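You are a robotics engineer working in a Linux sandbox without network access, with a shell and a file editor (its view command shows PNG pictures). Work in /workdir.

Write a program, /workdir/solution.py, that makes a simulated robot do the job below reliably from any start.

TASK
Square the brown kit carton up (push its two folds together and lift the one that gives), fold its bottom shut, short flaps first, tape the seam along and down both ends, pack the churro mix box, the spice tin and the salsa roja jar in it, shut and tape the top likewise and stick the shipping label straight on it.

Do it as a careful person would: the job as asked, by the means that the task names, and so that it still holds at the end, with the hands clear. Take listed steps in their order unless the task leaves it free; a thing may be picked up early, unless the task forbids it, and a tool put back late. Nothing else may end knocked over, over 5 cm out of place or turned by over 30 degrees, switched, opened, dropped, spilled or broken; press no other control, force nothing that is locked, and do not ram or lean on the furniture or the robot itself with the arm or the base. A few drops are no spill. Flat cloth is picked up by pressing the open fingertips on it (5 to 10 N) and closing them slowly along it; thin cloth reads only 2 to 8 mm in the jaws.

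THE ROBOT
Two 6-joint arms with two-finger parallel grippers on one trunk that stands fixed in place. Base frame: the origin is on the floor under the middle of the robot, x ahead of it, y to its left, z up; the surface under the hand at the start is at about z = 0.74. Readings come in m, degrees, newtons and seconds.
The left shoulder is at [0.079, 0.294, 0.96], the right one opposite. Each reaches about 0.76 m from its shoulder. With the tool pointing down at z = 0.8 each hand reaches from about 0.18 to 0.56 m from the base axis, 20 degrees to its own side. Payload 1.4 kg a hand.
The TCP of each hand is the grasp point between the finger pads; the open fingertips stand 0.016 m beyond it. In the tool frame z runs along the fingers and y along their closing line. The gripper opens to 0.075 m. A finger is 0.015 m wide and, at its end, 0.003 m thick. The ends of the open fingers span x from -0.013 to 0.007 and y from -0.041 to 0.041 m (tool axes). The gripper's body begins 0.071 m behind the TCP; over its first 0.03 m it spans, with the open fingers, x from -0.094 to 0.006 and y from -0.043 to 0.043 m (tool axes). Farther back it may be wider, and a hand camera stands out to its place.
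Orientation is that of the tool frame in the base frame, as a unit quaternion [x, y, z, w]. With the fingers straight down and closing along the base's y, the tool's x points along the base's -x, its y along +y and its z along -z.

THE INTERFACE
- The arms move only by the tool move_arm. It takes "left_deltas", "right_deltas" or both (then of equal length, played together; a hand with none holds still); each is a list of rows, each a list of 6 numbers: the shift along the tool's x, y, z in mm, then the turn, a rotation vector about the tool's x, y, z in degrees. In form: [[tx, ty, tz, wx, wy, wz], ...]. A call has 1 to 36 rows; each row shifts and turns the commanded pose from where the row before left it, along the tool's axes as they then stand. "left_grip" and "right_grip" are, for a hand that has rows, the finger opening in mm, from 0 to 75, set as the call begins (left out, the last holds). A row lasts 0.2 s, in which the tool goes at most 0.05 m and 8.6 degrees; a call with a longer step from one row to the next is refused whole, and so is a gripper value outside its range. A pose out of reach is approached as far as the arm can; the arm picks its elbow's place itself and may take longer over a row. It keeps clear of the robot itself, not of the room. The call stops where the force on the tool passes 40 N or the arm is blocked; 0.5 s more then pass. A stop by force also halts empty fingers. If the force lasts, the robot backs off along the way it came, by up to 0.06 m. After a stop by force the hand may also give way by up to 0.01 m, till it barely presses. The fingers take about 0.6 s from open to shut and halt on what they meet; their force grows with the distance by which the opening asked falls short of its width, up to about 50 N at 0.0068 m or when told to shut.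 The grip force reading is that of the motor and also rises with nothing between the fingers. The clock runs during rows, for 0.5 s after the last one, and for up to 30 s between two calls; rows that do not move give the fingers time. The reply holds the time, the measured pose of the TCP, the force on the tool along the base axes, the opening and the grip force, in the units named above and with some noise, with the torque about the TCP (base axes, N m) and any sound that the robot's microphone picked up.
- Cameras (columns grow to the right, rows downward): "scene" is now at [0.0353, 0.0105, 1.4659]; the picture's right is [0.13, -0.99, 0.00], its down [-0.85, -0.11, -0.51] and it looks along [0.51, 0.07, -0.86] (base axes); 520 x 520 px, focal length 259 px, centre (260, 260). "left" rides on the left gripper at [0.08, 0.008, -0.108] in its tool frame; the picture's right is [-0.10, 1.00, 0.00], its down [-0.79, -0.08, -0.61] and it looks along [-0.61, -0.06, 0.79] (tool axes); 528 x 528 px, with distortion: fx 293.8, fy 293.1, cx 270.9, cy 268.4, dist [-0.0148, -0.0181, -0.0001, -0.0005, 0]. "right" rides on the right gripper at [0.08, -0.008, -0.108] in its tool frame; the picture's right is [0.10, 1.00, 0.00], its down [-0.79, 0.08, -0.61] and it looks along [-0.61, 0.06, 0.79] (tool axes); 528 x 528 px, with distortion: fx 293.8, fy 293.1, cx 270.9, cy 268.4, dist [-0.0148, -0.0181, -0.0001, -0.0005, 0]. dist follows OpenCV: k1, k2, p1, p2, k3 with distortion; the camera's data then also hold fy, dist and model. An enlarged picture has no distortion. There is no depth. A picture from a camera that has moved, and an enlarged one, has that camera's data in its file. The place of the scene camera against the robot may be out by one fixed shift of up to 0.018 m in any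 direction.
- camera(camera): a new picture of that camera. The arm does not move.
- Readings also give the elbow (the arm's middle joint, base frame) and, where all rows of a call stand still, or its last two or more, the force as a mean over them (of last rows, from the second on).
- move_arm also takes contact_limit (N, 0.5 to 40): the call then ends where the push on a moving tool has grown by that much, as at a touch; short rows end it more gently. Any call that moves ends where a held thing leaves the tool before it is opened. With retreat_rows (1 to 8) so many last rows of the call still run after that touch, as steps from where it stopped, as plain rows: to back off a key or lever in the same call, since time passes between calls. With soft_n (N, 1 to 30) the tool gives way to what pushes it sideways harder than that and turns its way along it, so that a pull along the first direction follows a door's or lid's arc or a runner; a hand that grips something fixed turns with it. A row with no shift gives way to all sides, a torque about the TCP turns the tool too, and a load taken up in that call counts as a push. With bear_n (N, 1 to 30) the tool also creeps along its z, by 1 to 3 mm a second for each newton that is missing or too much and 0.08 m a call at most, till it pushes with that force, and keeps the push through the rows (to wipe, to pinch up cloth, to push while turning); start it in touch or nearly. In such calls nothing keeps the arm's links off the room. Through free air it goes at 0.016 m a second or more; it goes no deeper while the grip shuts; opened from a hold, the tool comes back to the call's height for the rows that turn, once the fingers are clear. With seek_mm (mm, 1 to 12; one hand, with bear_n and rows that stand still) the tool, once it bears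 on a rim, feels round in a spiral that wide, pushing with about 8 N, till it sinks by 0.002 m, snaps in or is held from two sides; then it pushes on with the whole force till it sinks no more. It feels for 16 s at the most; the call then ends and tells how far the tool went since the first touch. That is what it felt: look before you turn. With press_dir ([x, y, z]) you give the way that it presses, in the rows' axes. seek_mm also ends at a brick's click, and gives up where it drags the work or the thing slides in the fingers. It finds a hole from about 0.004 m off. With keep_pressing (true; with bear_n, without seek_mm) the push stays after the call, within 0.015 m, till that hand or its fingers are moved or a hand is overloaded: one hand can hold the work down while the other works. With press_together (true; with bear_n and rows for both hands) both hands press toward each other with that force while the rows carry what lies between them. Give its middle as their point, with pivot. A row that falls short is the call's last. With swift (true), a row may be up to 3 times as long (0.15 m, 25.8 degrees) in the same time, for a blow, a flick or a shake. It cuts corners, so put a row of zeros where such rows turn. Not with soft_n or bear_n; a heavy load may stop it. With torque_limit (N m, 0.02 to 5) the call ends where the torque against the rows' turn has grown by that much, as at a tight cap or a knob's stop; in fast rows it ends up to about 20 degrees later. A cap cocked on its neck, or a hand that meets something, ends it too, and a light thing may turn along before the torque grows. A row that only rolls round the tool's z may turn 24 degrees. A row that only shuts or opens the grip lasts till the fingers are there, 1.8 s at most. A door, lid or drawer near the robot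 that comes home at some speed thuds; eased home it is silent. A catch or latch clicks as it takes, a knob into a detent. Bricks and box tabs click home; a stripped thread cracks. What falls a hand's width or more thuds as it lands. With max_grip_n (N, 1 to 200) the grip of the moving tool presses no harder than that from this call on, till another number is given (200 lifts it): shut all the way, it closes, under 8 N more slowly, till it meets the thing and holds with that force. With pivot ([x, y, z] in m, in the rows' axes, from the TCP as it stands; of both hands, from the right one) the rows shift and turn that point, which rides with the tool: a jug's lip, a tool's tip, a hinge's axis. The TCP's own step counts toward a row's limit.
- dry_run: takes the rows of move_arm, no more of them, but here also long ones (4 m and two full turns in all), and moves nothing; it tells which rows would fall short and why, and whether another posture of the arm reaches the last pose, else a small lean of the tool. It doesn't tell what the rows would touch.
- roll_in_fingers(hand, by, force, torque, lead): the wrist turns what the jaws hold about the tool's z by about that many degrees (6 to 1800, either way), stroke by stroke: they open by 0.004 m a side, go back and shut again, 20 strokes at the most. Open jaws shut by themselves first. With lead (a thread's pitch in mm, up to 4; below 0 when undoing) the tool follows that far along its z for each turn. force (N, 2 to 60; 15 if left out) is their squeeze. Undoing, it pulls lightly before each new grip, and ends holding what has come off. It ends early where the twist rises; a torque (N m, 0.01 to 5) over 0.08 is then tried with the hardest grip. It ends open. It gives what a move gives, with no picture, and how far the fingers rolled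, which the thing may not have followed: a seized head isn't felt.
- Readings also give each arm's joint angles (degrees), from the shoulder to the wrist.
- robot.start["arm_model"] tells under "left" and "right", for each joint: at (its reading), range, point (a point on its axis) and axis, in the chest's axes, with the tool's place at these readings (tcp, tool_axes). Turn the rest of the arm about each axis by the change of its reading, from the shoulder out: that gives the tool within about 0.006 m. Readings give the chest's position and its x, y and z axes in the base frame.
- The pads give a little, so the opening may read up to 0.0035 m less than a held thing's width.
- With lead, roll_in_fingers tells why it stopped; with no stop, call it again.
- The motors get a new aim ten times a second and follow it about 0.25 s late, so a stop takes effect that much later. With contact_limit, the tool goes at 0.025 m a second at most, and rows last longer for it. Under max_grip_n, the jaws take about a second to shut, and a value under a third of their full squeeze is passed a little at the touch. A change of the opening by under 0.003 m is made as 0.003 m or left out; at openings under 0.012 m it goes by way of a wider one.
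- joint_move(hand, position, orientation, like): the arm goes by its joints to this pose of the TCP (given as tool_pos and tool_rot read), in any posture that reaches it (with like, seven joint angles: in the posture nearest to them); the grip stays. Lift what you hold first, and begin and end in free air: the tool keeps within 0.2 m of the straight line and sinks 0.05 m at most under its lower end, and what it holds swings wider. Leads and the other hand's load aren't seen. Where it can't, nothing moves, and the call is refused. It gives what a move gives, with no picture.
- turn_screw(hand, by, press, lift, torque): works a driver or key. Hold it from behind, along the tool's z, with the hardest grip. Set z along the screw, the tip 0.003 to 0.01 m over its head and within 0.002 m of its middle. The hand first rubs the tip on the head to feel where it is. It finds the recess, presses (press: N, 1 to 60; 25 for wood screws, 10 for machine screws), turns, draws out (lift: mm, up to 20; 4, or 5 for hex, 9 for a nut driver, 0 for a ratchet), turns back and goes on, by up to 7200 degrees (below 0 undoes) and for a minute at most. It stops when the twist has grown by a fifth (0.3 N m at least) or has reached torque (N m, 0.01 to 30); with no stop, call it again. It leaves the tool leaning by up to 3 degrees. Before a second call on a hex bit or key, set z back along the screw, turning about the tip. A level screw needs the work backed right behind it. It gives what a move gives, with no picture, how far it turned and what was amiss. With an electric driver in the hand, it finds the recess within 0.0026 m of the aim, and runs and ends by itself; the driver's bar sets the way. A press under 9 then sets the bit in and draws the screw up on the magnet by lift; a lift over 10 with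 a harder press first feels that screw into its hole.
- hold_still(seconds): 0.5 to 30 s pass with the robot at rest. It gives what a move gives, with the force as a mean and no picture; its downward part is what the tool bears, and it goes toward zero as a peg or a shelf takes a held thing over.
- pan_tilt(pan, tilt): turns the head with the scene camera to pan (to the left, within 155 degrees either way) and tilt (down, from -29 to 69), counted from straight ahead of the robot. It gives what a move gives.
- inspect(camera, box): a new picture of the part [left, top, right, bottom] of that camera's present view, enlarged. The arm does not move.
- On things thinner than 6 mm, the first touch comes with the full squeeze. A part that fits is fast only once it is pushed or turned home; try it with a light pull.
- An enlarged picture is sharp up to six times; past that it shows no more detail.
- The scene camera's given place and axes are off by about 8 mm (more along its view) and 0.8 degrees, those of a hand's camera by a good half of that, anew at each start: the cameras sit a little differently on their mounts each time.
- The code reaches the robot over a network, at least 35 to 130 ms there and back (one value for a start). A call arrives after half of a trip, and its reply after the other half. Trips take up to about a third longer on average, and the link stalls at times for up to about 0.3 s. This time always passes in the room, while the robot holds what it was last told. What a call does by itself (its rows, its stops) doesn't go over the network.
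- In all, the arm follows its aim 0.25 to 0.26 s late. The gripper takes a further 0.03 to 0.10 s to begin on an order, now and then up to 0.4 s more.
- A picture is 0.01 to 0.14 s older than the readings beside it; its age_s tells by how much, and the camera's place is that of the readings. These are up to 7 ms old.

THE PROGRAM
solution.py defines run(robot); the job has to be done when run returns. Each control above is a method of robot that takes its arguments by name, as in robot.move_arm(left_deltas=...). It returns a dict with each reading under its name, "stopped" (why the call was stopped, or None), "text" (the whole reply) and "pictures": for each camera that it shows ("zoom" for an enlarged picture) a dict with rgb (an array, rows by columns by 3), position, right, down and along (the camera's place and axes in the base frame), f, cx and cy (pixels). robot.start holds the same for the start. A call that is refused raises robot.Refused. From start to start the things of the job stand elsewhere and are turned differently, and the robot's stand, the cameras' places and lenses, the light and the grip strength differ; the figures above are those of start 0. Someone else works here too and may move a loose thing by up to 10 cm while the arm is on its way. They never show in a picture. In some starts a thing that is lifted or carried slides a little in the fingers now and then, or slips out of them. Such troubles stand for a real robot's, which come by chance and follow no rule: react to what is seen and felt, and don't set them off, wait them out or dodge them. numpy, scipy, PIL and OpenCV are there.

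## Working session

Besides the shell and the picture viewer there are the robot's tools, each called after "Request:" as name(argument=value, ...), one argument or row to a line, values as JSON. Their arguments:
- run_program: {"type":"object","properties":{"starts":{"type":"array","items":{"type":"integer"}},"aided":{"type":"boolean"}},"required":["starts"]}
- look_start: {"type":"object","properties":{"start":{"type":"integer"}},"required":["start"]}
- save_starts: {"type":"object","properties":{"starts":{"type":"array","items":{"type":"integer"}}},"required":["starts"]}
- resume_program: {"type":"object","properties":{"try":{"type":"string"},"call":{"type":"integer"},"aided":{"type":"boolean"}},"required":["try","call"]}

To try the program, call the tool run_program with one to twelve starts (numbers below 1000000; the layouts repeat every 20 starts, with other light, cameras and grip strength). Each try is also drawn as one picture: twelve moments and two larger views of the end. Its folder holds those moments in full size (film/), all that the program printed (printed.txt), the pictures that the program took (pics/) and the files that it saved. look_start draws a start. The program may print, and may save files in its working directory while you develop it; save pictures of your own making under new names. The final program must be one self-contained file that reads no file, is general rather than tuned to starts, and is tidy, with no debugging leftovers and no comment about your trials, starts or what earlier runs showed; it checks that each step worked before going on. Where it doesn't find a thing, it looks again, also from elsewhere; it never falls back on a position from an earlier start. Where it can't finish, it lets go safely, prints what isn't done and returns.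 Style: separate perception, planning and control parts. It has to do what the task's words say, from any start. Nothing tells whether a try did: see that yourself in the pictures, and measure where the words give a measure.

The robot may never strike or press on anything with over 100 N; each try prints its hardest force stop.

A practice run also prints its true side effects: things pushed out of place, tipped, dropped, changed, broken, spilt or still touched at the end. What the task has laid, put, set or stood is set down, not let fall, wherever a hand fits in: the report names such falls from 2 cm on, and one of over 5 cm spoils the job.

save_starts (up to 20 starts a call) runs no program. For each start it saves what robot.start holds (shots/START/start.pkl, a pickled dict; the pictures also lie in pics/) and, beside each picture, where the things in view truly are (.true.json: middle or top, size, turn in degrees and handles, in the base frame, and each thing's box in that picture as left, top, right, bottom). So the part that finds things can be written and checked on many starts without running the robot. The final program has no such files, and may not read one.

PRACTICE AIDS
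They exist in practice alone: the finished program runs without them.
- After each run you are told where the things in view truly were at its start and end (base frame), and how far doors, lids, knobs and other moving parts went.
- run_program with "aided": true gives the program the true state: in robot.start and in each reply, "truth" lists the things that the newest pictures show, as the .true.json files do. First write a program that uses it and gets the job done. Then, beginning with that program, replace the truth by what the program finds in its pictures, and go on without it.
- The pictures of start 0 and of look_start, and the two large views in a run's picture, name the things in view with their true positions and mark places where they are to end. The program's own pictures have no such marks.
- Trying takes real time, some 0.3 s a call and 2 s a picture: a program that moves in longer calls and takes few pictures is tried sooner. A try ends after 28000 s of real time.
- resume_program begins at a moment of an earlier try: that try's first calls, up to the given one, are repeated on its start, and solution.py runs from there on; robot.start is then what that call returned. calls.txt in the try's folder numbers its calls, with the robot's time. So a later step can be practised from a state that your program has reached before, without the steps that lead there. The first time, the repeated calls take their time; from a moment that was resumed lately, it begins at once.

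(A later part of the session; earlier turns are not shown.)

Request:
run_program(
  starts=[1,5,6,8,9,10,13,16,17,14,4,2],
  aided=true,
)

```text
start 1: the program ran to its end; ended at 863 s after 506 calls; force stops 0; side effects: none; picture: runs/057_start1/film.png
truly, at the start (base frame, m): brown kit carton middle [0.501, -0.141, 0.742], turned -88.0 degrees; churro mix box middle [0.502, 0.069, 0.759], turned 76.0 degrees; brown kit carton inside top [0.456, -0.143, 0.818], turned -88.0 degrees; spice tin middle [0.408, 0.051, 0.756], turned -102.0 degrees; salsa roja jar middle [0.453, 0.182, 0.76], turned 157.0 degrees; shipping label middle [0.615, 0.09, 0.815], turned -77.0 degrees; brown kit carton left bottom flap middle [0.415, -0.11, 0.748], turned to 0.0 degrees (shut 90.0, open 0.0); brown kit carton front bottom flap middle [0.412, -0.145, 0.742], turned to 0.0 degrees (shut 90.0, open 0.0); brown kit carton back bottom flap middle [0.418, -0.295, 0.751], turned to 0.0 degrees (shut 90.0, open 0.0); brown kit carton left wall middle [0.5, -0.106, 0.748], turned to 2.0 degrees (shut 90.0, open 0.0); brown kit carton back wall middle [0.507, -0.291, 0.751], turned to 178.0 degrees (shut 90.0, open 0.0); brown kit carton left top flap middle [0.584, -0.103, 0.748], turned to 0.0 degrees (shut 90.0, open 0.0); brown kit carton front top flap middle [0.59, -0.138, 0.742], turned to 0.0 degrees (shut 90.0, open 0.0); brown kit carton back top flap middle [0.596, -0.287, 0.751], turned to 0.0 degrees (shut 90.0, open 0.0); folded teal t-shirt middle [0.526, 0.688, 0.791], turned -90.0 degrees; folded teal t-shirt middle [0.528, 0.695, 0.771], turned -89.0 degrees
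truly, at the end (base frame, m): brown kit carton middle [0.531, -0.129, 0.792], turned -87.0 degrees; shipping label middle [0.414, -0.14, 0.845], turned -177.0 degrees; folded teal t-shirt middle [0.526, 0.688, 0.791], turned -90.0 degrees; brown kit carton right wall middle [0.459, -0.247, 0.792], turned to 87.4 degrees (shut 90.0, open 0.0); brown kit carton right top flap middle [0.456, -0.209, 0.839], turned to 90.0 degrees (shut 90.0, open 0.0); folded teal t-shirt middle [0.528, 0.695, 0.771], turned -89.0 degrees; folded teal t-shirt middle [0.516, 0.689, 0.75], turned -91.0 degrees
truly, parts that move: brown kit carton left bottom flap turns from 90 (shut) to 0 (open) degrees: 0 at the start, -1.5 to 147.5 on the way, 89.7 at the end; brown kit carton front bottom flap turns from 90 (shut) to 0 (open) degrees: 0 at the start, -1.5 to 90.3 on the way, 90 at the end; brown kit carton back bottom flap turns from 90 (shut) to 0 (open) degrees: 0 at the start, -11.2 to 90.4 on the way, 90 at the end; brown kit carton left wall turns from 90 (shut) to 0 (open) degrees: 2 at the start, 2 to 135 on the way, 87.4 at the end; brown kit carton back wall turns from 90 (shut) to 0 (open) degrees: 178 at the start, 45 to 178 on the way, 92.6 at the end; brown kit carton left top flap turns from 90 (shut) to 0 (open) degrees: 0 at the start, -0.3 to 153.4 on the way, 92.4 at the end; brown kit carton front top flap turns from 90 (shut) to 0 (open) degrees: 0 at the start, -10.9 to 90.4 on the way, 90.3 at the end; brown kit carton back top flap turns from 90 (shut) to 0 (open) degrees: 0 at the start, -1.2 to 90.3 on the way, 90.3 at the end

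start 5: the program ran to its end; ended at 507 s after 316 calls; force stops 0; side effects: none; picture: runs/057_start5/film.png
truly, at the start (base frame, m): brown kit carton middle [0.519, -0.215, 0.742], turned -65.0 degrees; churro mix box middle [0.548, 0.012, 0.759], turned -87.0 degrees; brown kit carton inside top [0.479, -0.234, 0.818], turned -65.0 degrees; spice tin middle [0.464, 0.018, 0.756], turned 96.0 degrees; salsa roja jar middle [0.495, 0.112, 0.76], turned -10.0 degrees; shipping label middle [0.707, 0.005, 0.815], turned -63.0 degrees; brown kit carton left bottom flap middle [0.427, -0.22, 0.748], turned to 0.0 degrees (shut 90.0, open 0.0); brown kit carton front bottom flap middle [0.439, -0.253, 0.742], turned to 0.0 degrees (shut 90.0, open 0.0); brown kit carton left wall middle [0.504, -0.184, 0.748], turned to 2.0 degrees (shut 90.0, open 0.0); brown kit carton back bottom flap middle [0.503, -0.389, 0.751], turned to 0.0 degrees (shut 90.0, open 0.0); brown kit carton back wall middle [0.583, -0.351, 0.751], turned to 178.0 degrees (shut 90.0, open 0.0); folded teal t-shirt middle [0.576, 0.588, 0.791], turned -90.0 degrees; brown kit carton left top flap middle [0.581, -0.147, 0.748], turned to 0.0 degrees (shut 90.0, open 0.0); folded teal t-shirt middle [0.578, 0.595, 0.771], turned -89.0 degrees; brown kit carton front top flap middle [0.599, -0.177, 0.742], turned to 0.0 degrees (shut 90.0, open 0.0); folded teal t-shirt middle [0.566, 0.589, 0.75], turned -91.0 degrees
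truly, at the end (base frame, m): churro mix box middle [0.577, 0.183, 0.759], turned -1.0 degrees; spice tin middle [0.411, 0.243, 0.756], turned 91.0 degrees; salsa roja jar middle [0.492, 0.271, 0.76], turned 103.0 degrees; shipping label middle [0.707, 0.005, 0.815], turned -63.0 degrees; folded teal t-shirt middle [0.567, 0.614, 0.791], turned -107.0 degrees; folded teal t-shirt middle [0.569, 0.61, 0.771], turned -102.0 degrees; folded teal t-shirt middle [0.559, 0.611, 0.75], turned -102.0 degrees
truly, parts that move: brown kit carton left bottom flap turns from 90 (shut) to 0 (open) degrees: 0 at the start, -0.5 to 145.6 on the way, 87.4 at the end; brown kit carton front bottom flap turns from 90 (shut) to 0 (open) degrees: 0 at the start, -5.8 to 3.1 on the way, -5.8 at the end; brown kit carton left wall turns from 90 (shut) to 0 (open) degrees: 2 at the start, 2 to 135 on the way, 87.4 at the end; brown kit carton back bottom flap turns from 90 (shut) to 0 (open) degrees: 0 at the start, -28.7 to 78.2 on the way, -4.7 at the end; brown kit carton back wall turns from 90 (shut) to 0 (open) degrees: 178 at the start, 45 to 178 on the way, 92.6 at the end; brown kit carton left top flap turns from 90 (shut) to 0 (open) degrees: 0 at the start, 0 to 9.6 on the way, 7.1 at the end; brown kit carton front top flap turns from 90 (shut) to 0 (open) degrees: 0 at the start, -1.3 to 5.7 on the way, -1.3 at the end; brown kit carton back top flap turns from 90 (shut) to 0 (open) degrees: 0 at the start, -5.4 to 2.3 on the way, 1.4 at the end

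start 6: the program ran to its end; ended at 741 s after 458 calls; force stops 0; side effects: none; picture: runs/057_start6/film.png
truly, at the start (base frame, m): brown kit carton middle [0.505, -0.167, 0.742], turned -98.0 degrees; churro mix box middle [0.557, 0.034, 0.759], turned -47.0 degrees; brown kit carton inside top [0.461, -0.16, 0.818], turned -98.0 degrees; spice tin middle [0.438, 0.047, 0.756], turned -130.0 degrees; salsa roja jar middle [0.491, 0.171, 0.76], turned 171.0 degrees; shipping label middle [0.682, 0.081, 0.815], turned -95.0 degrees; brown kit carton back bottom flap middle [0.395, -0.302, 0.751], turned to 0.0 degrees (shut 90.0, open 0.0); brown kit carton front bottom flap middle [0.417, -0.154, 0.742], turned to 0.0 degrees (shut 90.0, open 0.0); brown kit carton left bottom flap middle [0.426, -0.12, 0.748], turned to 0.0 degrees (shut 90.0, open 0.0); brown kit carton back wall middle [0.483, -0.315, 0.751], turned to 178.0 degrees (shut 90.0, open 0.0); brown kit carton left wall middle [0.51, -0.132, 0.748], turned to 2.0 degrees (shut 90.0, open 0.0); brown kit carton back top flap middle [0.57, -0.328, 0.751], turned to 0.0 degrees (shut 90.0, open 0.0); brown kit carton front top flap middle [0.593, -0.18, 0.742], turned to 0.0 degrees (shut 90.0, open 0.0); brown kit carton left top flap middle [0.594, -0.145, 0.748], turned to 0.0 degrees (shut 90.0, open 0.0); folded teal t-shirt middle [0.576, 0.638, 0.791], turned -90.0 degrees; folded teal t-shirt middle [0.578, 0.645, 0.771], turned -89.0 degrees
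truly, at the end (base frame, m): brown kit carton middle [0.533, -0.092, 0.792], turned -84.0 degrees; churro mix box middle [0.419, -0.115, 0.766], turned -82.0 degrees; spice tin middle [0.502, -0.163, 0.763], turned -80.0 degrees; salsa roja jar middle [0.493, -0.089, 0.764], turned 28.0 degrees; shipping label middle [0.682, 0.081, 0.815], turned -95.0 degrees; folded teal t-shirt middle [0.576, 0.638, 0.791], turned -90.0 degrees
truly, parts that move: brown kit carton back bottom flap turns from 90 (shut) to 0 (open) degrees: 0 at the start, -45.8 to 90.4 on the way, 90 at the end; brown kit carton front bottom flap turns from 90 (shut) to 0 (open) degrees: 0 at the start, -2.1 to 90.4 on the way, 90 at the end; brown kit carton left bottom flap turns from 90 (shut) to 0 (open) degrees: 0 at the start, -0.5 to 143.1 on the way, 89.7 at the end; brown kit carton back wall turns from 90 (shut) to 0 (open) degrees: 178 at the start, 45 to 178 on the way, 92.5 at the end; brown kit carton left wall turns from 90 (shut) to 0 (open) degrees: 2 at the start, 2 to 135 on the way, 87.5 at the end; brown kit carton back top flap turns from 90 (shut) to 0 (open) degrees: 0 at the start, -1 to 11 on the way, -0.7 at the end; brown kit carton front top flap turns from 90 (shut) to 0 (open) degrees: 0 at the start, -10 to 6.8 on the way, 0.9 at the end; brown kit carton left top flap turns from 90 (shut) to 0 (open) degrees: 0 at the start, -1.1 to 153.9 on the way, 93.2 at the end

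start 8: the program ran to its end; ended at 388 s after 236 calls; force stops 0; side effects: none; picture: runs/057_start8/film.png
truly, at the start (base frame, m): churro mix box middle [0.463, -0.071, 0.759], turned 16.0 degrees; brown kit carton inside top [0.47, -0.25, 0.818], turned -91.0 degrees; spice tin middle [0.481, 0.07, 0.756], turned -80.0 degrees; salsa roja jar middle [0.322, -0.052, 0.76], turned 94.0 degrees; shipping label middle [0.595, -0.052, 0.815], turned -89.0 degrees; brown kit carton left bottom flap middle [0.43, -0.215, 0.748], turned to 0.0 degrees (shut 90.0, open 0.0); brown kit carton front bottom flap middle [0.426, -0.25, 0.742], turned to 0.0 degrees (shut 90.0, open 0.0); folded teal t-shirt middle [0.476, 0.538, 0.791], turned -90.0 degrees; brown kit carton back bottom flap middle [0.424, -0.4, 0.751], turned to 0.0 degrees (shut 90.0, open 0.0); folded teal t-shirt middle [0.478, 0.545, 0.771], turned -89.0 degrees; folded teal t-shirt middle [0.466, 0.539, 0.75], turned -91.0 degrees; brown kit carton left wall middle [0.515, -0.215, 0.748], turned to 2.0 degrees (shut 90.0, open 0.0); brown kit carton back wall middle [0.513, -0.4, 0.751], turned to 178.0 degrees (shut 90.0, open 0.0); brown kit carton left top flap middle [0.6, -0.216, 0.748], turned to 0.0 degrees (shut 90.0, open 0.0); brown kit carton front top flap middle [0.603, -0.251, 0.742], turned to 0.0 degrees (shut 90.0, open 0.0); brown kit carton back top flap middle [0.602, -0.401, 0.751], turned to 0.0 degrees (shut 90.0, open 0.0)
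truly, at the end (base frame, m): brown kit carton middle [0.379, -0.038, 0.866], turned -141.0 degrees; churro mix box middle [0.561, 0.167, 0.759], turned -89.0 degrees; brown kit carton inside top [0.427, -0.097, 0.911], turned -141.0 degrees; spice tin middle [0.482, 0.188, 0.756], turned -89.0 degrees; salsa roja jar middle [0.315, 0.206, 0.76], turned -178.0 degrees; shipping label middle [0.617, -0.068, 0.816], turned -93.0 degrees; folded teal t-shirt middle [0.476, 0.538, 0.791], turned -90.0 degrees; folded teal t-shirt middle [0.478, 0.545, 0.771], turned -89.0 degrees; folded teal t-shirt middle [0.466, 0.539, 0.75], turned -91.0 degrees; red tape gun middle [0.468, -0.616, 0.769], turned 1.0 degrees; brown kit carton right wall middle [0.337, -0.17, 0.866], turned to 87.4 degrees (shut 90.0, open 0.0); brown kit carton right bottom flap middle [0.368, -0.147, 0.913], turned to 90.5 degrees (shut 90.0, open 0.0); brown kit carton right top flap middle [0.337, -0.169, 0.782], turned to 0.0 degrees (shut 90.0, open 0.0); brown kit carton back bottom flap middle [0.468, -0.159, 0.955], turned to 5.3 degrees (shut 90.0, open 0.0)
truly, parts that move: brown kit carton left bottom flap turns from 90 (shut) to 0 (open) degrees: 0 at the start, -1.1 to 151.5 on the way, 90.9 at the end; brown kit carton front bottom flap turns from 90 (shut) to 0 (open) degrees: 0 at the start, -3 to 41.8 on the way, 19.2 at the end; brown kit carton back bottom flap turns from 90 (shut) to 0 (open) degrees: 0 at the start, -27.7 to 73.8 on the way, 5.3 at the end; brown kit carton left wall turns from 90 (shut) to 0 (open) degrees: 2 at the start, 2 to 135 on the way, 87.4 at the end; brown kit carton back wall turns from 90 (shut) to 0 (open) degrees: 178 at the start, 45 to 178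 on the way, 92.6 at the end; brown kit carton left top flap turns from 90 (shut) to 0 (open) degrees: 0 at the start, 0 to 10.8 on the way, 1.2 at the end; brown kit carton front top flap turns from 90 (shut) to 0 (open) degrees: 0 at the start, -0.5 to 5.5 on the way, -0.2 at the end; brown kit carton back top flap turns from 90 (shut) to 0 (open) degrees: 0 at the start, -6.3 to 3.8 on the way, -0.2 at the end

start 9: the program ran to its end; ended at 950 s after 634 calls; force stops 1, the hardest at 40 N; side effects: none; picture: runs/057_start9/film.png
truly, at the start (base frame, m): brown kit carton middle [0.499, -0.206, 0.742], turned -73.0 degrees; churro mix box middle [0.515, 0.013, 0.759], turned 36.0 degrees; brown kit carton inside top [0.456, -0.219, 0.818], turned -73.0 degrees; spice tin middle [0.394, 0.043, 0.756], turned 78.0 degrees; salsa roja jar middle [0.426, 0.236, 0.76], turned 0.0 degrees; shipping label middle [0.627, 0.05, 0.815], turned -93.0 degrees; brown kit carton left bottom flap middle [0.407, -0.197, 0.748], turned to 0.0 degrees (shut 90.0, open 0.0); brown kit carton front bottom flap middle [0.414, -0.232, 0.742], turned to 0.0 degrees (shut 90.0, open 0.0); brown kit carton left wall middle [0.488, -0.172, 0.748], turned to 2.0 degrees (shut 90.0, open 0.0); brown kit carton back bottom flap middle [0.457, -0.375, 0.751], turned to 0.0 degrees (shut 90.0, open 0.0); brown kit carton back wall middle [0.542, -0.349, 0.751], turned to 178.0 degrees (shut 90.0, open 0.0); brown kit carton left top flap middle [0.57, -0.148, 0.748], turned to 0.0 degrees (shut 90.0, open 0.0); brown kit carton front top flap middle [0.584, -0.18, 0.742], turned to 0.0 degrees (shut 90.0, open 0.0); brown kit carton back top flap middle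 [0.627, -0.324, 0.751], turned to 0.0 degrees (shut 90.0, open 0.0); label feeder middle [0.653, 0.049, 0.777], turned -93.0 degrees
truly, at the end (base frame, m): brown kit carton middle [0.53, -0.133, 0.792], turned -90.0 degrees; shipping label middle [0.628, 0.05, 0.815], turned -92.0 degrees; folded teal t-shirt middle [0.476, 0.638, 0.791], turned -90.0 degrees; folded teal t-shirt middle [0.478, 0.645, 0.771], turned -89.0 degrees; red tape gun middle [0.472, -0.634, 0.769], turned 22.0 degrees; folded teal t-shirt middle [0.466, 0.639, 0.75], turned -91.0 degrees; brown kit carton right wall middle [0.452, -0.246, 0.792], turned to 89.0 degrees (shut 90.0, open 0.0); brown kit carton right top flap middle [0.452, -0.208, 0.837], turned to 93.4 degrees (shut 90.0, open 0.0)
truly, parts that move: brown kit carton left bottom flap turns from 90 (shut) to 0 (open) degrees: 0 at the start, -0.5 to 152.7 on the way, 89.7 at the end; brown kit carton front bottom flap turns from 90 (shut) to 0 (open) degrees: 0 at the start, -9.3 to 90.4 on the way, 90 at the end; brown kit carton left wall turns from 90 (shut) to 0 (open) degrees: 2 at the start, 2 to 135 on the way, 89 at the end; brown kit carton back bottom flap turns from 90 (shut) to 0 (open) degrees: 0 at the start, -40 to 90.5 on the way, 90 at the end; brown kit carton back wall turns from 90 (shut) to 0 (open) degrees: 178 at the start, 45 to 178 on the way, 91 at the end; brown kit carton left top flap turns from 90 (shut) to 0 (open) degrees: 0 at the start, -0.3 to 154.4 on the way, 95.4 at the end; brown kit carton front top flap turns from 90 (shut) to 0 (open) degrees: 0 at the start, -9.7 to 90.7 on the way, 90.6 at the end; brown kit carton back top flap turns from 90 (shut) to 0 (open) degrees: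 0 at the start, -3.3 to 90.5 on the way, 90.5 at the end

start 10: the program ran to its end; ended at 430 s after 252 calls; force stops 0; side effects: none; picture: runs/057_start10/film.png
truly, at the start (base frame, m): brown kit carton middle [0.32, -0.099, 0.742], turned -77.0 degrees; churro mix box middle [0.384, 0.129, 0.759], turned -108.0 degrees; brown kit carton inside top [0.277, -0.11, 0.818], turned -77.0 degrees; spice tin middle [0.29, 0.168, 0.756], turned 98.0 degrees; salsa roja jar middle [0.291, 0.302, 0.76], turned -4.0 degrees; shipping label middle [0.503, 0.183, 0.815], turned -124.0 degrees; brown kit carton left bottom flap middle [0.229, -0.084, 0.748], turned to 0.0 degrees (shut 90.0, open 0.0); brown kit carton left wall middle [0.312, -0.065, 0.748], turned to 2.0 degrees (shut 90.0, open 0.0); brown kit carton front bottom flap middle [0.234, -0.12, 0.742], turned to 0.0 degrees (shut 90.0, open 0.0); label feeder middle [0.524, 0.169, 0.777], turned -124.0 degrees; brown kit carton left top flap middle [0.395, -0.046, 0.748], turned to 0.0 degrees (shut 90.0, open 0.0); brown kit carton front top flap middle [0.407, -0.079, 0.742], turned to 0.0 degrees (shut 90.0, open 0.0); brown kit carton back bottom flap middle [0.268, -0.266, 0.751], turned to 0.0 degrees (shut 90.0, open 0.0); brown kit carton back wall middle [0.354, -0.245, 0.751], turned to 178.0 degrees (shut 90.0, open 0.0); brown kit carton back top flap middle [0.441, -0.225, 0.751], turned to 0.0 degrees (shut 90.0, open 0.0)
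truly, at the end (base frame, m): brown kit carton middle [0.368, -0.094, 0.866], turned -102.0 degrees; churro mix box middle [0.422, 0.359, 0.759], turned -89.0 degrees; spice tin middle [0.29, 0.168, 0.756], turned 98.0 degrees; salsa roja jar middle [0.291, 0.302, 0.76], turned -4.0 degrees; shipping label middle [0.503, 0.183, 0.815], turned -124.0 degrees; red tape gun middle [0.465, -0.48, 0.769], turned -11.0 degrees; brown kit carton right bottom flap middle [0.428, -0.185, 0.913], turned to 90.8 degrees (shut 90.0, open 0.0); folded teal t-shirt middle [0.416, 0.739, 0.75], turned -91.0 degrees
truly, parts that move: brown kit carton left bottom flap turns from 90 (shut) to 0 (open) degrees: 0 at the start, -1 to 148.1 on the way, 88.8 at the end; brown kit carton left wall turns from 90 (shut) to 0 (open) degrees: 2 at the start, 2 to 135 on the way, 87.5 at the end; brown kit carton front bottom flap turns from 90 (shut) to 0 (open) degrees: 0 at the start, -1.6 to 90.3 on the way, 53.3 at the end; brown kit carton left top flap turns from 90 (shut) to 0 (open) degrees: 0 at the start, 0 to 0 on the way, 0 at the end; brown kit carton front top flap turns from 90 (shut) to 0 (open) degrees: 0 at the start, -1.1 to 6.7 on the way, -0.3 at the end; brown kit carton back bottom flap turns from 90 (shut) to 0 (open) degrees: 0 at the start, -11.2 to 90.4 on the way, 52.9 at the end; brown kit carton back wall turns from 90 (shut) to 0 (open) degrees: 178 at the start, 45 to 178 on the way, 92.5 at the end; brown kit carton back top flap turns from 90 (shut) to 0 (open) degrees: 0 at the start, 0 to 5.6 on the way, 1.2 at the end

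start 13: the program ran to its end; ended at 552 s after 300 calls; force stops 0; side effects: none; picture: runs/057_start13/film.png
truly, at the start (base frame, m): brown kit carton middle [0.428, -0.062, 0.742], turned -79.0 degrees; churro mix box middle [0.413, 0.149, 0.759], turned 168.0 degrees; brown kit carton inside top [0.384, -0.071, 0.818], turned -79.0 degrees; spice tin middle [0.62, -0.015, 0.756], turned -162.0 degrees; salsa roja jar middle [0.449, 0.26, 0.76], turned -92.0 degrees; shipping label middle [0.623, 0.169, 0.815], turned -91.0 degrees; brown kit carton left bottom flap middle [0.338, -0.044, 0.748], turned to 0.0 degrees (shut 90.0, open 0.0); brown kit carton front bottom flap middle [0.34, -0.079, 0.742], turned to 0.0 degrees (shut 90.0, open 0.0); brown kit carton left wall middle [0.421, -0.028, 0.748], turned to 2.0 degrees (shut 90.0, open 0.0); brown kit carton back bottom flap middle [0.368, -0.226, 0.751], turned to 0.0 degrees (shut 90.0, open 0.0); brown kit carton back wall middle [0.456, -0.21, 0.751], turned to 178.0 degrees (shut 90.0, open 0.0); brown kit carton left top flap middle [0.505, -0.012, 0.748], turned to 0.0 degrees (shut 90.0, open 0.0); brown kit carton front top flap middle [0.515, -0.046, 0.742], turned to 0.0 degrees (shut 90.0, open 0.0); brown kit carton back top flap middle [0.543, -0.193, 0.751], turned to 0.0 degrees (shut 90.0, open 0.0); label feeder middle [0.649, 0.168, 0.777], turned -91.0 degrees
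truly, at the end (base frame, m): brown kit carton middle [0.483, -0.027, 0.792], turned -90.0 degrees; spice tin middle [0.62, -0.015, 0.756], turned -162.0 degrees; salsa roja jar middle [0.449, 0.26, 0.76], turned -92.0 degrees; shipping label middle [0.623, 0.169, 0.815], turned -91.0 degrees; red tape gun middle [0.512, -0.479, 0.769], turned -7.0 degrees; folded teal t-shirt middle [0.476, 0.738, 0.791], turned -90.0 degrees; folded teal t-shirt middle [0.478, 0.745, 0.771], turned -89.0 degrees; folded teal t-shirt middle [0.466, 0.739, 0.75], turned -91.0 degrees; brown kit carton right top flap middle [0.407, -0.143, 0.877], turned to -0.0 degrees (shut 90.0, open 0.0)
truly, parts that move: brown kit carton left bottom flap turns from 90 (shut) to 0 (open) degrees: 0 at the start, -0.3 to 147.5 on the way, 90 at the end; brown kit carton front bottom flap turns from 90 (shut) to 0 (open) degrees: 0 at the start, -1.6 to 90.3 on the way, 90.3 at the end; brown kit carton left wall turns from 90 (shut) to 0 (open) degrees: 2 at the start, 2 to 135 on the way, 87.4 at the end; brown kit carton back bottom flap turns from 90 (shut) to 0 (open) degrees: 0 at the start, -13.2 to 90.4 on the way, 90.3 at the end; brown kit carton back wall turns from 90 (shut) to 0 (open) degrees: 178 at the start, 45 to 178 on the way, 92.6 at the end; brown kit carton left top flap turns from 90 (shut) to 0 (open) degrees: 0 at the start, -1.5 to 3.9 on the way, -1.5 at the end; brown kit carton front top flap turns from 90 (shut) to 0 (open) degrees: 0 at the start, -11.3 to 6.6 on the way, 1 at the end; brown kit carton back top flap turns from 90 (shut) to 0 (open) degrees: 0 at the start, -1.2 to 7.9 on the way, 0.1 at the end

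start 16: the program ran to its end; ended at 533 s after 332 calls; force stops 0; side effects: none; picture: runs/057_start16/film.png
truly, at the start (base frame, m): brown kit carton middle [0.528, -0.083, 0.742], turned -94.0 degrees; churro mix box middle [0.439, 0.095, 0.759], turned 136.0 degrees; brown kit carton inside top [0.483, -0.08, 0.818], turned -94.0 degrees; spice tin middle [0.568, 0.252, 0.756], turned -12.0 degrees; salsa roja jar middle [0.424, 0.303, 0.76], turned 141.0 degrees; shipping label middle [0.665, 0.175, 0.815], turned -90.0 degrees; brown kit carton front bottom flap middle [0.439, -0.077, 0.742], turned to 0.0 degrees (shut 90.0, open 0.0); brown kit carton left bottom flap middle [0.445, -0.042, 0.748], turned to 0.0 degrees (shut 90.0, open 0.0); brown kit carton back bottom flap middle [0.429, -0.226, 0.751], turned to 0.0 degrees (shut 90.0, open 0.0); brown kit carton left wall middle [0.53, -0.048, 0.748], turned to 2.0 degrees (shut 90.0, open 0.0); brown kit carton back wall middle [0.518, -0.232, 0.751], turned to 178.0 degrees (shut 90.0, open 0.0); brown kit carton left top flap middle [0.615, -0.053, 0.748], turned to 0.0 degrees (shut 90.0, open 0.0); brown kit carton front top flap middle [0.616, -0.089, 0.742], turned to 0.0 degrees (shut 90.0, open 0.0); brown kit carton back top flap middle [0.606, -0.238, 0.751], turned to 0.0 degrees (shut 90.0, open 0.0); folded teal t-shirt middle [0.576, 0.738, 0.791], turned -90.0 degrees
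truly, at the end (base frame, m): churro mix box middle [0.481, 0.457, 0.755], turned 180.0 degrees; spice tin middle [0.643, 0.462, 0.756], turned -80.0 degrees; salsa roja jar middle [0.424, 0.303, 0.76], turned 141.0 degrees; shipping label middle [0.665, 0.175, 0.815], turned -90.0 degrees
truly, parts that move: brown kit carton front bottom flap turns from 90 (shut) to 0 (open) degrees: 0 at the start, -51.4 to 3.2 on the way, -51.4 at the end; brown kit carton left bottom flap turns from 90 (shut) to 0 (open) degrees: 0 at the start, -0.8 to 148 on the way, 87.7 at the end; brown kit carton back bottom flap turns from 90 (shut) to 0 (open) degrees: 0 at the start, -24.1 to 53.3 on the way, -4.4 at the end; brown kit carton left wall turns from 90 (shut) to 0 (open) degrees: 2 at the start, 2 to 135 on the way, 87.4 at the end; brown kit carton back wall turns from 90 (shut) to 0 (open) degrees: 178 at the start, 45 to 178 on the way, 92.6 at the end; brown kit carton left top flap turns from 90 (shut) to 0 (open) degrees: 0 at the start, 0 to 0 on the way, 0 at the end; brown kit carton front top flap turns from 90 (shut) to 0 (open) degrees: 0 at the start, -0.1 to 4.3 on the way, 0.1 at the end; brown kit carton back top flap turns from 90 (shut) to 0 (open) degrees: 0 at the start, 0 to 2 on the way, 0.7 at the end

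start 17: the program ran to its end; ended at 884 s after 542 calls; force stops 0; side effects: none; picture: runs/057_start17/film.png
truly, at the start (base frame, m): brown kit carton middle [0.5, -0.03, 0.742], turned -90.0 degrees; churro mix box middle [0.505, 0.356, 0.759], turned 114.0 degrees; brown kit carton inside top [0.455, -0.03, 0.818], turned -90.0 degrees; spice tin middle [0.481, 0.23, 0.756], turned 21.0 degrees; salsa roja jar middle [0.365, 0.351, 0.76], turned 12.0 degrees; shipping label middle [0.615, 0.225, 0.815], turned -90.0 degrees; brown kit carton front bottom flap middle [0.411, -0.03, 0.742], turned to 0.0 degrees (shut 90.0, open 0.0); brown kit carton left bottom flap middle [0.415, 0.005, 0.748], turned to 0.0 degrees (shut 90.0, open 0.0); brown kit carton back bottom flap middle [0.411, -0.18, 0.751], turned to 0.0 degrees (shut 90.0, open 0.0); brown kit carton right bottom flap middle [0.415, -0.215, 0.744], turned to -0.0 degrees (shut 90.0, open 0.0); brown kit carton left wall middle [0.5, 0.005, 0.748], turned to 2.0 degrees (shut 90.0, open 0.0); brown kit carton back wall middle [0.5, -0.18, 0.751], turned to 178.0 degrees (shut 90.0, open 0.0); label feeder middle [0.641, 0.225, 0.777], turned -90.0 degrees; brown kit carton left top flap middle [0.585, 0.005, 0.748], turned to 0.0 degrees (shut 90.0, open 0.0); brown kit carton front top flap middle [0.589, -0.03, 0.742], turned to 0.0 degrees (shut 90.0, open 0.0); brown kit carton back top flap middle [0.589, -0.18, 0.751], turned to 0.0 degrees (shut 90.0, open 0.0)
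truly, at the end (base frame, m): brown kit carton middle [0.528, -0.125, 0.792], turned -86.0 degrees; shipping label middle [0.417, -0.136, 0.845], turned -176.0 degrees; red tape gun middle [0.531, -0.441, 0.769], turned 11.0 degrees; brown kit carton right wall middle [0.459, -0.245, 0.792], turned to 87.7 degrees (shut 90.0, open 0.0); brown kit carton right top flap middle [0.455, -0.207, 0.839], turned to 90.1 degrees (shut 90.0, open 0.0)
truly, parts that move: brown kit carton front bottom flap turns from 90 (shut) to 0 (open) degrees: 0 at the start, -12.5 to 90.4 on the way, 90 at the end; brown kit carton left bottom flap turns from 90 (shut) to 0 (open) degrees: 0 at the start, -0.8 to 147.9 on the way, 89.7 at the end; brown kit carton back bottom flap turns from 90 (shut) to 0 (open) degrees: 0 at the start, -26.4 to 90.4 on the way, 90 at the end; brown kit carton right bottom flap turns from 90 (shut) to 0 (open) degrees: -0 at the start, -0 to 155 on the way, 89.9 at the end; brown kit carton left wall turns from 90 (shut) to 0 (open) degrees: 2 at the start, 2 to 135 on the way, 87.7 at the end; brown kit carton back wall turns from 90 (shut) to 0 (open) degrees: 178 at the start, 45 to 178 on the way, 92.3 at the end; brown kit carton left top flap turns from 90 (shut) to 0 (open) degrees: 0 at the start, -0.3 to 153.4 on the way, 92.4 at the end; brown kit carton front top flap turns from 90 (shut) to 0 (open) degrees: 0 at the start, -10.6 to 90.5 on the way, 90.3 at the end

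start 14: the program ran to its end; ended at 566 s after 365 calls; force stops 0; side effects: none; picture: runs/057_start14/film.png
truly, at the start (base frame, m): brown kit carton middle [0.493, -0.214, 0.742], turned -102.0 degrees; churro mix box middle [0.503, 0.04, 0.759], turned -87.0 degrees; brown kit carton inside top [0.449, -0.204, 0.818], turned -102.0 degrees; spice tin middle [0.406, -0.012, 0.756], turned 44.0 degrees; salsa roja jar middle [0.563, 0.156, 0.76], turned 148.0 degrees; shipping label middle [0.645, 0.026, 0.815], turned -86.0 degrees; brown kit carton left bottom flap middle [0.417, -0.161, 0.748], turned to 0.0 degrees (shut 90.0, open 0.0); brown kit carton front bottom flap middle [0.406, -0.195, 0.742], turned to 0.0 degrees (shut 90.0, open 0.0); brown kit carton back bottom flap middle [0.374, -0.341, 0.751], turned to 0.0 degrees (shut 90.0, open 0.0); brown kit carton left wall middle [0.5, -0.179, 0.748], turned to 2.0 degrees (shut 90.0, open 0.0); brown kit carton back wall middle [0.461, -0.36, 0.751], turned to 178.0 degrees (shut 90.0, open 0.0); folded teal t-shirt middle [0.526, 0.638, 0.791], turned -90.0 degrees; folded teal t-shirt middle [0.528, 0.645, 0.771], turned -89.0 degrees; brown kit carton left top flap middle [0.583, -0.197, 0.748], turned to 0.0 degrees (shut 90.0, open 0.0); folded teal t-shirt middle [0.516, 0.639, 0.75], turned -91.0 degrees; brown kit carton front top flap middle [0.58, -0.233, 0.742], turned to 0.0 degrees (shut 90.0, open 0.0)
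truly, at the end (base frame, m): brown kit carton middle [0.386, -0.153, 0.866], turned -83.0 degrees; churro mix box middle [0.51, 0.268, 0.759], turned -90.0 degrees; brown kit carton inside top [0.463, -0.145, 0.911], turned -83.0 degrees; spice tin middle [0.389, 0.288, 0.756], turned 30.0 degrees; salsa roja jar middle [0.572, 0.16, 0.76], turned 149.0 degrees; shipping label middle [0.645, 0.026, 0.815], turned -86.0 degrees; red tape gun middle [0.552, -0.543, 0.789], turned 117.0 degrees; folded teal t-shirt middle [0.526, 0.638, 0.791], turned -90.0 degrees; brown kit carton right wall middle [0.476, -0.259, 0.866], turned to 87.4 degrees (shut 90.0, open 0.0); brown kit carton right bottom flap middle [0.473, -0.221, 0.912], turned to 91.3 degrees (shut 90.0, open 0.0); folded teal t-shirt middle [0.528, 0.645, 0.771], turned -89.0 degrees; folded teal t-shirt middle [0.516, 0.639, 0.75], turned -91.0 degrees; brown kit carton front bottom flap middle [0.424, -0.149, 0.917], turned to 90.3 degrees (shut 90.0, open 0.0)
truly, parts that move: brown kit carton left bottom flap turns from 90 (shut) to 0 (open) degrees: 0 at the start, 0 to 151.9 on the way, 91.2 at the end; brown kit carton front bottom flap turns from 90 (shut) to 0 (open) degrees: 0 at the start, -7.8 to 90.4 on the way, 90.3 at the end; brown kit carton back bottom flap turns from 90 (shut) to 0 (open) degrees: 0 at the start, -11.6 to 90.4 on the way, 90.3 at the end; brown kit carton left wall turns from 90 (shut) to 0 (open) degrees: 2 at the start, 2 to 135 on the way, 87.4 at the end; brown kit carton back wall turns from 90 (shut) to 0 (open) degrees: 178 at the start, 45 to 178 on the way, 92.6 at the end; brown kit carton left top flap turns from 90 (shut) to 0 (open) degrees: 0 at the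 start, 0 to 5.7 on the way, 1 at the end; brown kit carton front top flap turns from 90 (shut) to 0 (open) degrees: 0 at the start, -5.6 to 5.7 on the way, 0.2 at the end; brown kit carton right bottom flap turns from 90 (shut) to 0 (open) degrees: -0 at the start, -0 to 151.2 on the way, 91.3 at the end

start 4: the program ran to its end; ended at 799 s after 508 calls; force stops 0; side effects: none; picture: runs/057_start4/film.png
truly, at the start (base frame, m): brown kit carton middle [0.335, -0.075, 0.742], turned -74.0 degrees; churro mix box middle [0.459, 0.3, 0.759], turned 69.0 degrees; brown kit carton inside top [0.292, -0.087, 0.818], turned -74.0 degrees; spice tin middle [0.391, 0.173, 0.756], turned -23.0 degrees; salsa roja jar middle [0.324, 0.335, 0.76], turned -56.0 degrees; shipping label middle [0.581, 0.188, 0.815], turned -97.0 degrees; brown kit carton left bottom flap middle [0.244, -0.064, 0.748], turned to 0.0 degrees (shut 90.0, open 0.0); brown kit carton left wall middle [0.325, -0.041, 0.748], turned to 2.0 degrees (shut 90.0, open 0.0); brown kit carton front bottom flap middle [0.249, -0.099, 0.742], turned to 0.0 degrees (shut 90.0, open 0.0); brown kit carton left top flap middle [0.407, -0.018, 0.748], turned to 0.0 degrees (shut 90.0, open 0.0); brown kit carton front top flap middle [0.42, -0.051, 0.742], turned to 0.0 degrees (shut 90.0, open 0.0); brown kit carton back bottom flap middle [0.29, -0.244, 0.751], turned to 0.0 degrees (shut 90.0, open 0.0); brown kit carton back wall middle [0.376, -0.219, 0.751], turned to 178.0 degrees (shut 90.0, open 0.0); folded teal t-shirt middle [0.426, 0.788, 0.791], turned -90.0 degrees; brown kit carton back top flap middle [0.461, -0.195, 0.751], turned to 0.0 degrees (shut 90.0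, open 0.0); folded teal t-shirt middle [0.428, 0.795, 0.771], turned -89.0 degrees
truly, at the end (base frame, m): brown kit carton middle [0.521, -0.138, 0.792], turned -92.0 degrees; shipping label middle [0.41, -0.134, 0.845], turned 178.0 degrees; red tape gun middle [0.449, -0.471, 0.769], turned 24.0 degrees; brown kit carton right wall middle [0.44, -0.25, 0.792], turned to 87.4 degrees (shut 90.0, open 0.0); brown kit carton right top flap middle [0.44, -0.212, 0.839], turned to 90.1 degrees (shut 90.0, open 0.0)
truly, parts that move: brown kit carton left bottom flap turns from 90 (shut) to 0 (open) degrees: 0 at the start, -0.1 to 152.5 on the way, 89.7 at the end; brown kit carton left wall turns from 90 (shut) to 0 (open) degrees: 2 at the start, 2 to 135 on the way, 87.4 at the end; brown kit carton front bottom flap turns from 90 (shut) to 0 (open) degrees: 0 at the start, -0.7 to 90.3 on the way, 90 at the end; brown kit carton left top flap turns from 90 (shut) to 0 (open) degrees: 0 at the start, -0.5 to 155 on the way, 93.2 at the end; brown kit carton front top flap turns from 90 (shut) to 0 (open) degrees: 0 at the start, -13.6 to 90.4 on the way, 90.3 at the end; brown kit carton back bottom flap turns from 90 (shut) to 0 (open) degrees: 0 at the start, -10.2 to 90.3 on the way, 90 at the end; brown kit carton back wall turns from 90 (shut) to 0 (open) degrees: 178 at the start, 45 to 178 on the way, 92.6 at the end; brown kit carton back top flap turns from 90 (shut) to 0 (open) degrees: 0 at the start, -0.6 to 90.3 on the way, 90.3 at the end

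start 2: the program ran to its end; ended at 951 s after 650 calls; force stops 0; side effects: none; picture: runs/057_start2/film.png
truly, at the start (base frame, m): brown kit carton middle [0.5, -0.18, 0.742], turned -90.0 degrees; churro mix box middle [0.492, 0.045, 0.759], turned -94.0 degrees; brown kit carton inside top [0.455, -0.18, 0.818], turned -90.0 degrees; spice tin middle [0.384, 0.017, 0.756], turned -20.0 degrees; salsa roja jar middle [0.474, 0.177, 0.76], turned 121.0 degrees; shipping label middle [0.615, 0.075, 0.815], turned -90.0 degrees; brown kit carton left bottom flap middle [0.415, -0.145, 0.748], turned to 0.0 degrees (shut 90.0, open 0.0); brown kit carton front bottom flap middle [0.411, -0.18, 0.742], turned to 0.0 degrees (shut 90.0, open 0.0); brown kit carton left wall middle [0.5, -0.145, 0.748], turned to 2.0 degrees (shut 90.0, open 0.0); brown kit carton back bottom flap middle [0.411, -0.33, 0.751], turned to 0.0 degrees (shut 90.0, open 0.0); brown kit carton back wall middle [0.5, -0.33, 0.751], turned to 178.0 degrees (shut 90.0, open 0.0); brown kit carton left top flap middle [0.585, -0.145, 0.748], turned to 0.0 degrees (shut 90.0, open 0.0); brown kit carton front top flap middle [0.589, -0.18, 0.742], turned to 0.0 degrees (shut 90.0, open 0.0); folded teal t-shirt middle [0.526, 0.638, 0.791], turned -90.0 degrees; folded teal t-shirt middle [0.528, 0.645, 0.771], turned -89.0 degrees; folded teal t-shirt middle [0.516, 0.639, 0.75], turned -91.0 degrees
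truly, at the end (base frame, m): brown kit carton middle [0.516, -0.135, 0.792], turned -90.0 degrees; shipping label middle [0.404, -0.136, 0.845], turned 180.0 degrees; folded teal t-shirt middle [0.526, 0.638, 0.791], turned -90.0 degrees; folded teal t-shirt middle [0.528, 0.645, 0.771], turned -89.0 degrees; folded teal t-shirt middle [0.516, 0.639, 0.75], turned -91.0 degrees; brown kit carton right wall middle [0.439, -0.249, 0.792], turned to 87.4 degrees (shut 90.0, open 0.0); red tape gun middle [0.527, -0.586, 0.769], turned 10.0 degrees; brown kit carton right top flap middle [0.438, -0.211, 0.839], turned to 90.1 degrees (shut 90.0, open 0.0)
truly, parts that move: brown kit carton left bottom flap turns from 90 (shut) to 0 (open) degrees: 0 at the start, 0 to 152.4 on the way, 89.7 at the end; brown kit carton front bottom flap turns from 90 (shut) to 0 (open) degrees: 0 at the start, -13 to 90.4 on the way, 90 at the end; brown kit carton left wall turns from 90 (shut) to 0 (open) degrees: 2 at the start, 2 to 135 on the way, 87.4 at the end; brown kit carton back bottom flap turns from 90 (shut) to 0 (open) degrees: 0 at the start, -10.9 to 90.5 on the way, 90 at the end; brown kit carton back wall turns from 90 (shut) to 0 (open) degrees: 178 at the start, 45 to 178 on the way, 92.6 at the end; brown kit carton left top flap turns from 90 (shut) to 0 (open) degrees: 0 at the start, 0 to 155 on the way, 93.4 at the end; brown kit carton front top flap turns from 90 (shut) to 0 (open) degrees: 0 at the start, -11.2 to 90.4 on the way, 90.3 at the end; brown kit carton back top flap turns from 90 (shut) to 0 (open) degrees: 0 at the start, -2.9 to 90.4 on the way, 90.3 at the end
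```

```bash
cd /workdir; cp -r src /tmp/src_057; for s in 1 17 4 2 9 5 6 8 10 13 16 14; do echo "== $s"; grep -E "FAIL|DONE (3|8|9|10)|Stopped|Error|askew|tidy" runs/057_start$s/log.txt | cut -c1-150; done
```

```text
== 1
[216 388s] DONE 3 shutting and taping its bottom
[328 611s] FAIL whole/seal/fold_short_flaps/overbend_short_flaps the short flaps do not give
[433 772s] DONE 8 shutting and taping its top
[482 831s] DONE 9 sticking the label on
[495 846s] DONE 10 putting the tape gun back
== 17
[154 271s] FAIL _run_code/whole/seal/shut_long_flaps the long flaps do not lie flat
[251 418s] DONE 3 shutting and taping its bottom
[363 630s] FAIL whole/seal/fold_short_flaps/overbend_short_flaps the short flaps do not give
[469 796s] DONE 8 shutting and taping its top
[518 851s] DONE 9 sticking the label on
[531 866s] DONE 10 putting the tape gun back
== 4
[189 318s] DONE 3 shutting and taping its bottom
[349 585s] FAIL _run_code/whole/seal/shut_long_flaps the long flaps do not lie flat
[434 713s] DONE 8 shutting and taping its top
[484 767s] DONE 9 sticking the label on
[497 781s] DONE 10 putting the tape gun back
== 2
[132 235s] FAIL seal/shift/lead/expect_carton the carton is not where it was
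[173 289s] FAIL _run_code/whole/seal/shut_long_flaps the long flaps do not lie flat
[217 342s] FAIL whole/seal/shut_long_flaps/fold a long flap does not give
[317 483s] DONE 3 shutting and taping its bottom
[455 708s] FAIL whole/seal/shut_long_flaps/fold a long flap does not give
[576 868s] DONE 8 shutting and taping its top
[626 921s] DONE 9 sticking the label on
[639 936s] DONE 10 putting the tape gun back
== 9
[68 131s] FAIL _run_module_as_main/_run_code/whole/square_up the flat carton does not come to its place
[162 292s] FAIL _run_code/whole/seal/shut_long_flaps the long flaps do not lie flat
[208 347s] FAIL whole/seal/shut_long_flaps/fold a long flap does not give
[233 386s] FAIL seal/shut_long_flaps/fold/stroke stopped in row 1 (left hand): the held thing left the tool; the commanded pose is now the measured on
[323 526s] DONE 3 shutting and taping its bottom
[449 729s] FAIL whole/seal/shut_long_flaps/fold a long flap does not give
[535 863s] DONE 8 shutting and taping its top
[560 881s] FAIL _run_code/whole/stick_label/lay_label the fingers missed the label
[583 899s] FAIL _run_code/whole/stick_label/lay_label the fingers missed the label
[597 911s] FAIL whole/stick_label/lay_label/stroke stopped in row 3 (left hand): the force on the tool passed its limit at 40 N (the readings are from
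[623 931s] FAIL _run_code/whole/stick_label/lay_label the fingers missed the label
== 5
[163 279s] FAIL whole/seal/shut_long_flaps/fold a long flap does not give
[243 406s] FAIL whole/seal/shut_long_flaps/fold a long flap does not give
[288 476s] FAIL _run_code/whole/seal/shut_long_flaps the long flaps do not lie flat
== 6
[169 290s] FAIL _run_code/whole/seal/shut_long_flaps the long flaps do not lie flat
[267 431s] DONE 3 shutting and taping its bottom
[384 630s] FAIL whole/seal/fold_short_flaps/overbend_short_flaps the short flaps do not give
[401 656s] FAIL whole/seal/fold_short_flaps/overbend_short_flaps the short flaps do not give
[418 682s] FAIL whole/seal/fold_short_flaps/overbend_short_flaps the short flaps do not give
[434 707s] FAIL whole/seal/fold_short_flaps/overbend_short_flaps the short flaps do not give
== 8
[114 212s] FAIL seal/fold_short_flaps/crease/expect_carton the carton is not where it was
[126 233s] FAIL whole/seal/fold_short_flaps/crease the carton went askew under a short flap
[188 324s] FAIL _run_code/whole/seal/shut_long_flaps the long flaps do not lie flat
[217 365s] FAIL _run_code/whole/seal/shut_long_flaps the long flaps do not lie flat
== 10
[175 318s] FAIL tape/come/glide/stroke stopped in row 1 (right hand): the arm was blocked; the commanded pose is now the measured one
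[176 319s] FAIL let_go/back_off/relax/stroke stopped in row 2 (right hand): the arm was blocked; the commanded pose is now the measured one
[177 321s] FAIL let_go/back_off/relax/stroke stopped in row 2 (right hand): the arm was blocked; the commanded pose is now the measured one
[226 394s] FAIL tape/come/glide/stroke stopped in row 1 (right hand): the arm was blocked; the commanded pose is now the measured one
    raise Stopped(stop)
core.Stopped: stopped in row 1 (right hand): the arm was blocked; the commanded pose is now the measured one
== 13
[78 177s] FAIL move_gun/carry/take/stroke stopped in row 3 (right hand): the held thing left the tool; the commanded pose is now the measured one
[229 413s] DONE 3 shutting and taping its bottom
[270 503s] FAIL pack/pick_for_packing/carry/plan_transfer no way to carry the spice tin
[273 510s] FAIL pack/pick_for_packing/carry/plan_transfer no way to carry the spice tin
[275 513s] FAIL pack/pick_for_packing/carry/plan_transfer no way to carry the spice tin
[277 517s] FAIL pack/pick_for_packing/carry/plan_transfer no way to carry the spice tin
== 16
[159 281s] FAIL whole/seal/shut_long_flaps/fold a long flap does not give
[213 361s] FAIL _run_code/whole/seal/shut_long_flaps the long flaps do not lie flat
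[259 430s] FAIL _run_code/whole/seal/shut_long_flaps the long flaps do not lie flat
[312 506s] FAIL whole/seal/shut_long_flaps/fold a long flap does not give
== 14
[171 308s] FAIL _run_code/whole/seal/shut_long_flaps the long flaps do not lie flat
[265 432s] FAIL seal/tape/lay/roll the tape does not take
[320 513s] FAIL seal/tape/glide/stroke stopped in row 9 (right hand): the held thing left the tool; the commanded pose is now the measured one
[344 541s] FAIL _run_code/whole/recover/find the tape gun is not to be seen
[365 566s] FAIL return_gun/carry/take/find the tape gun is not to be seen
```

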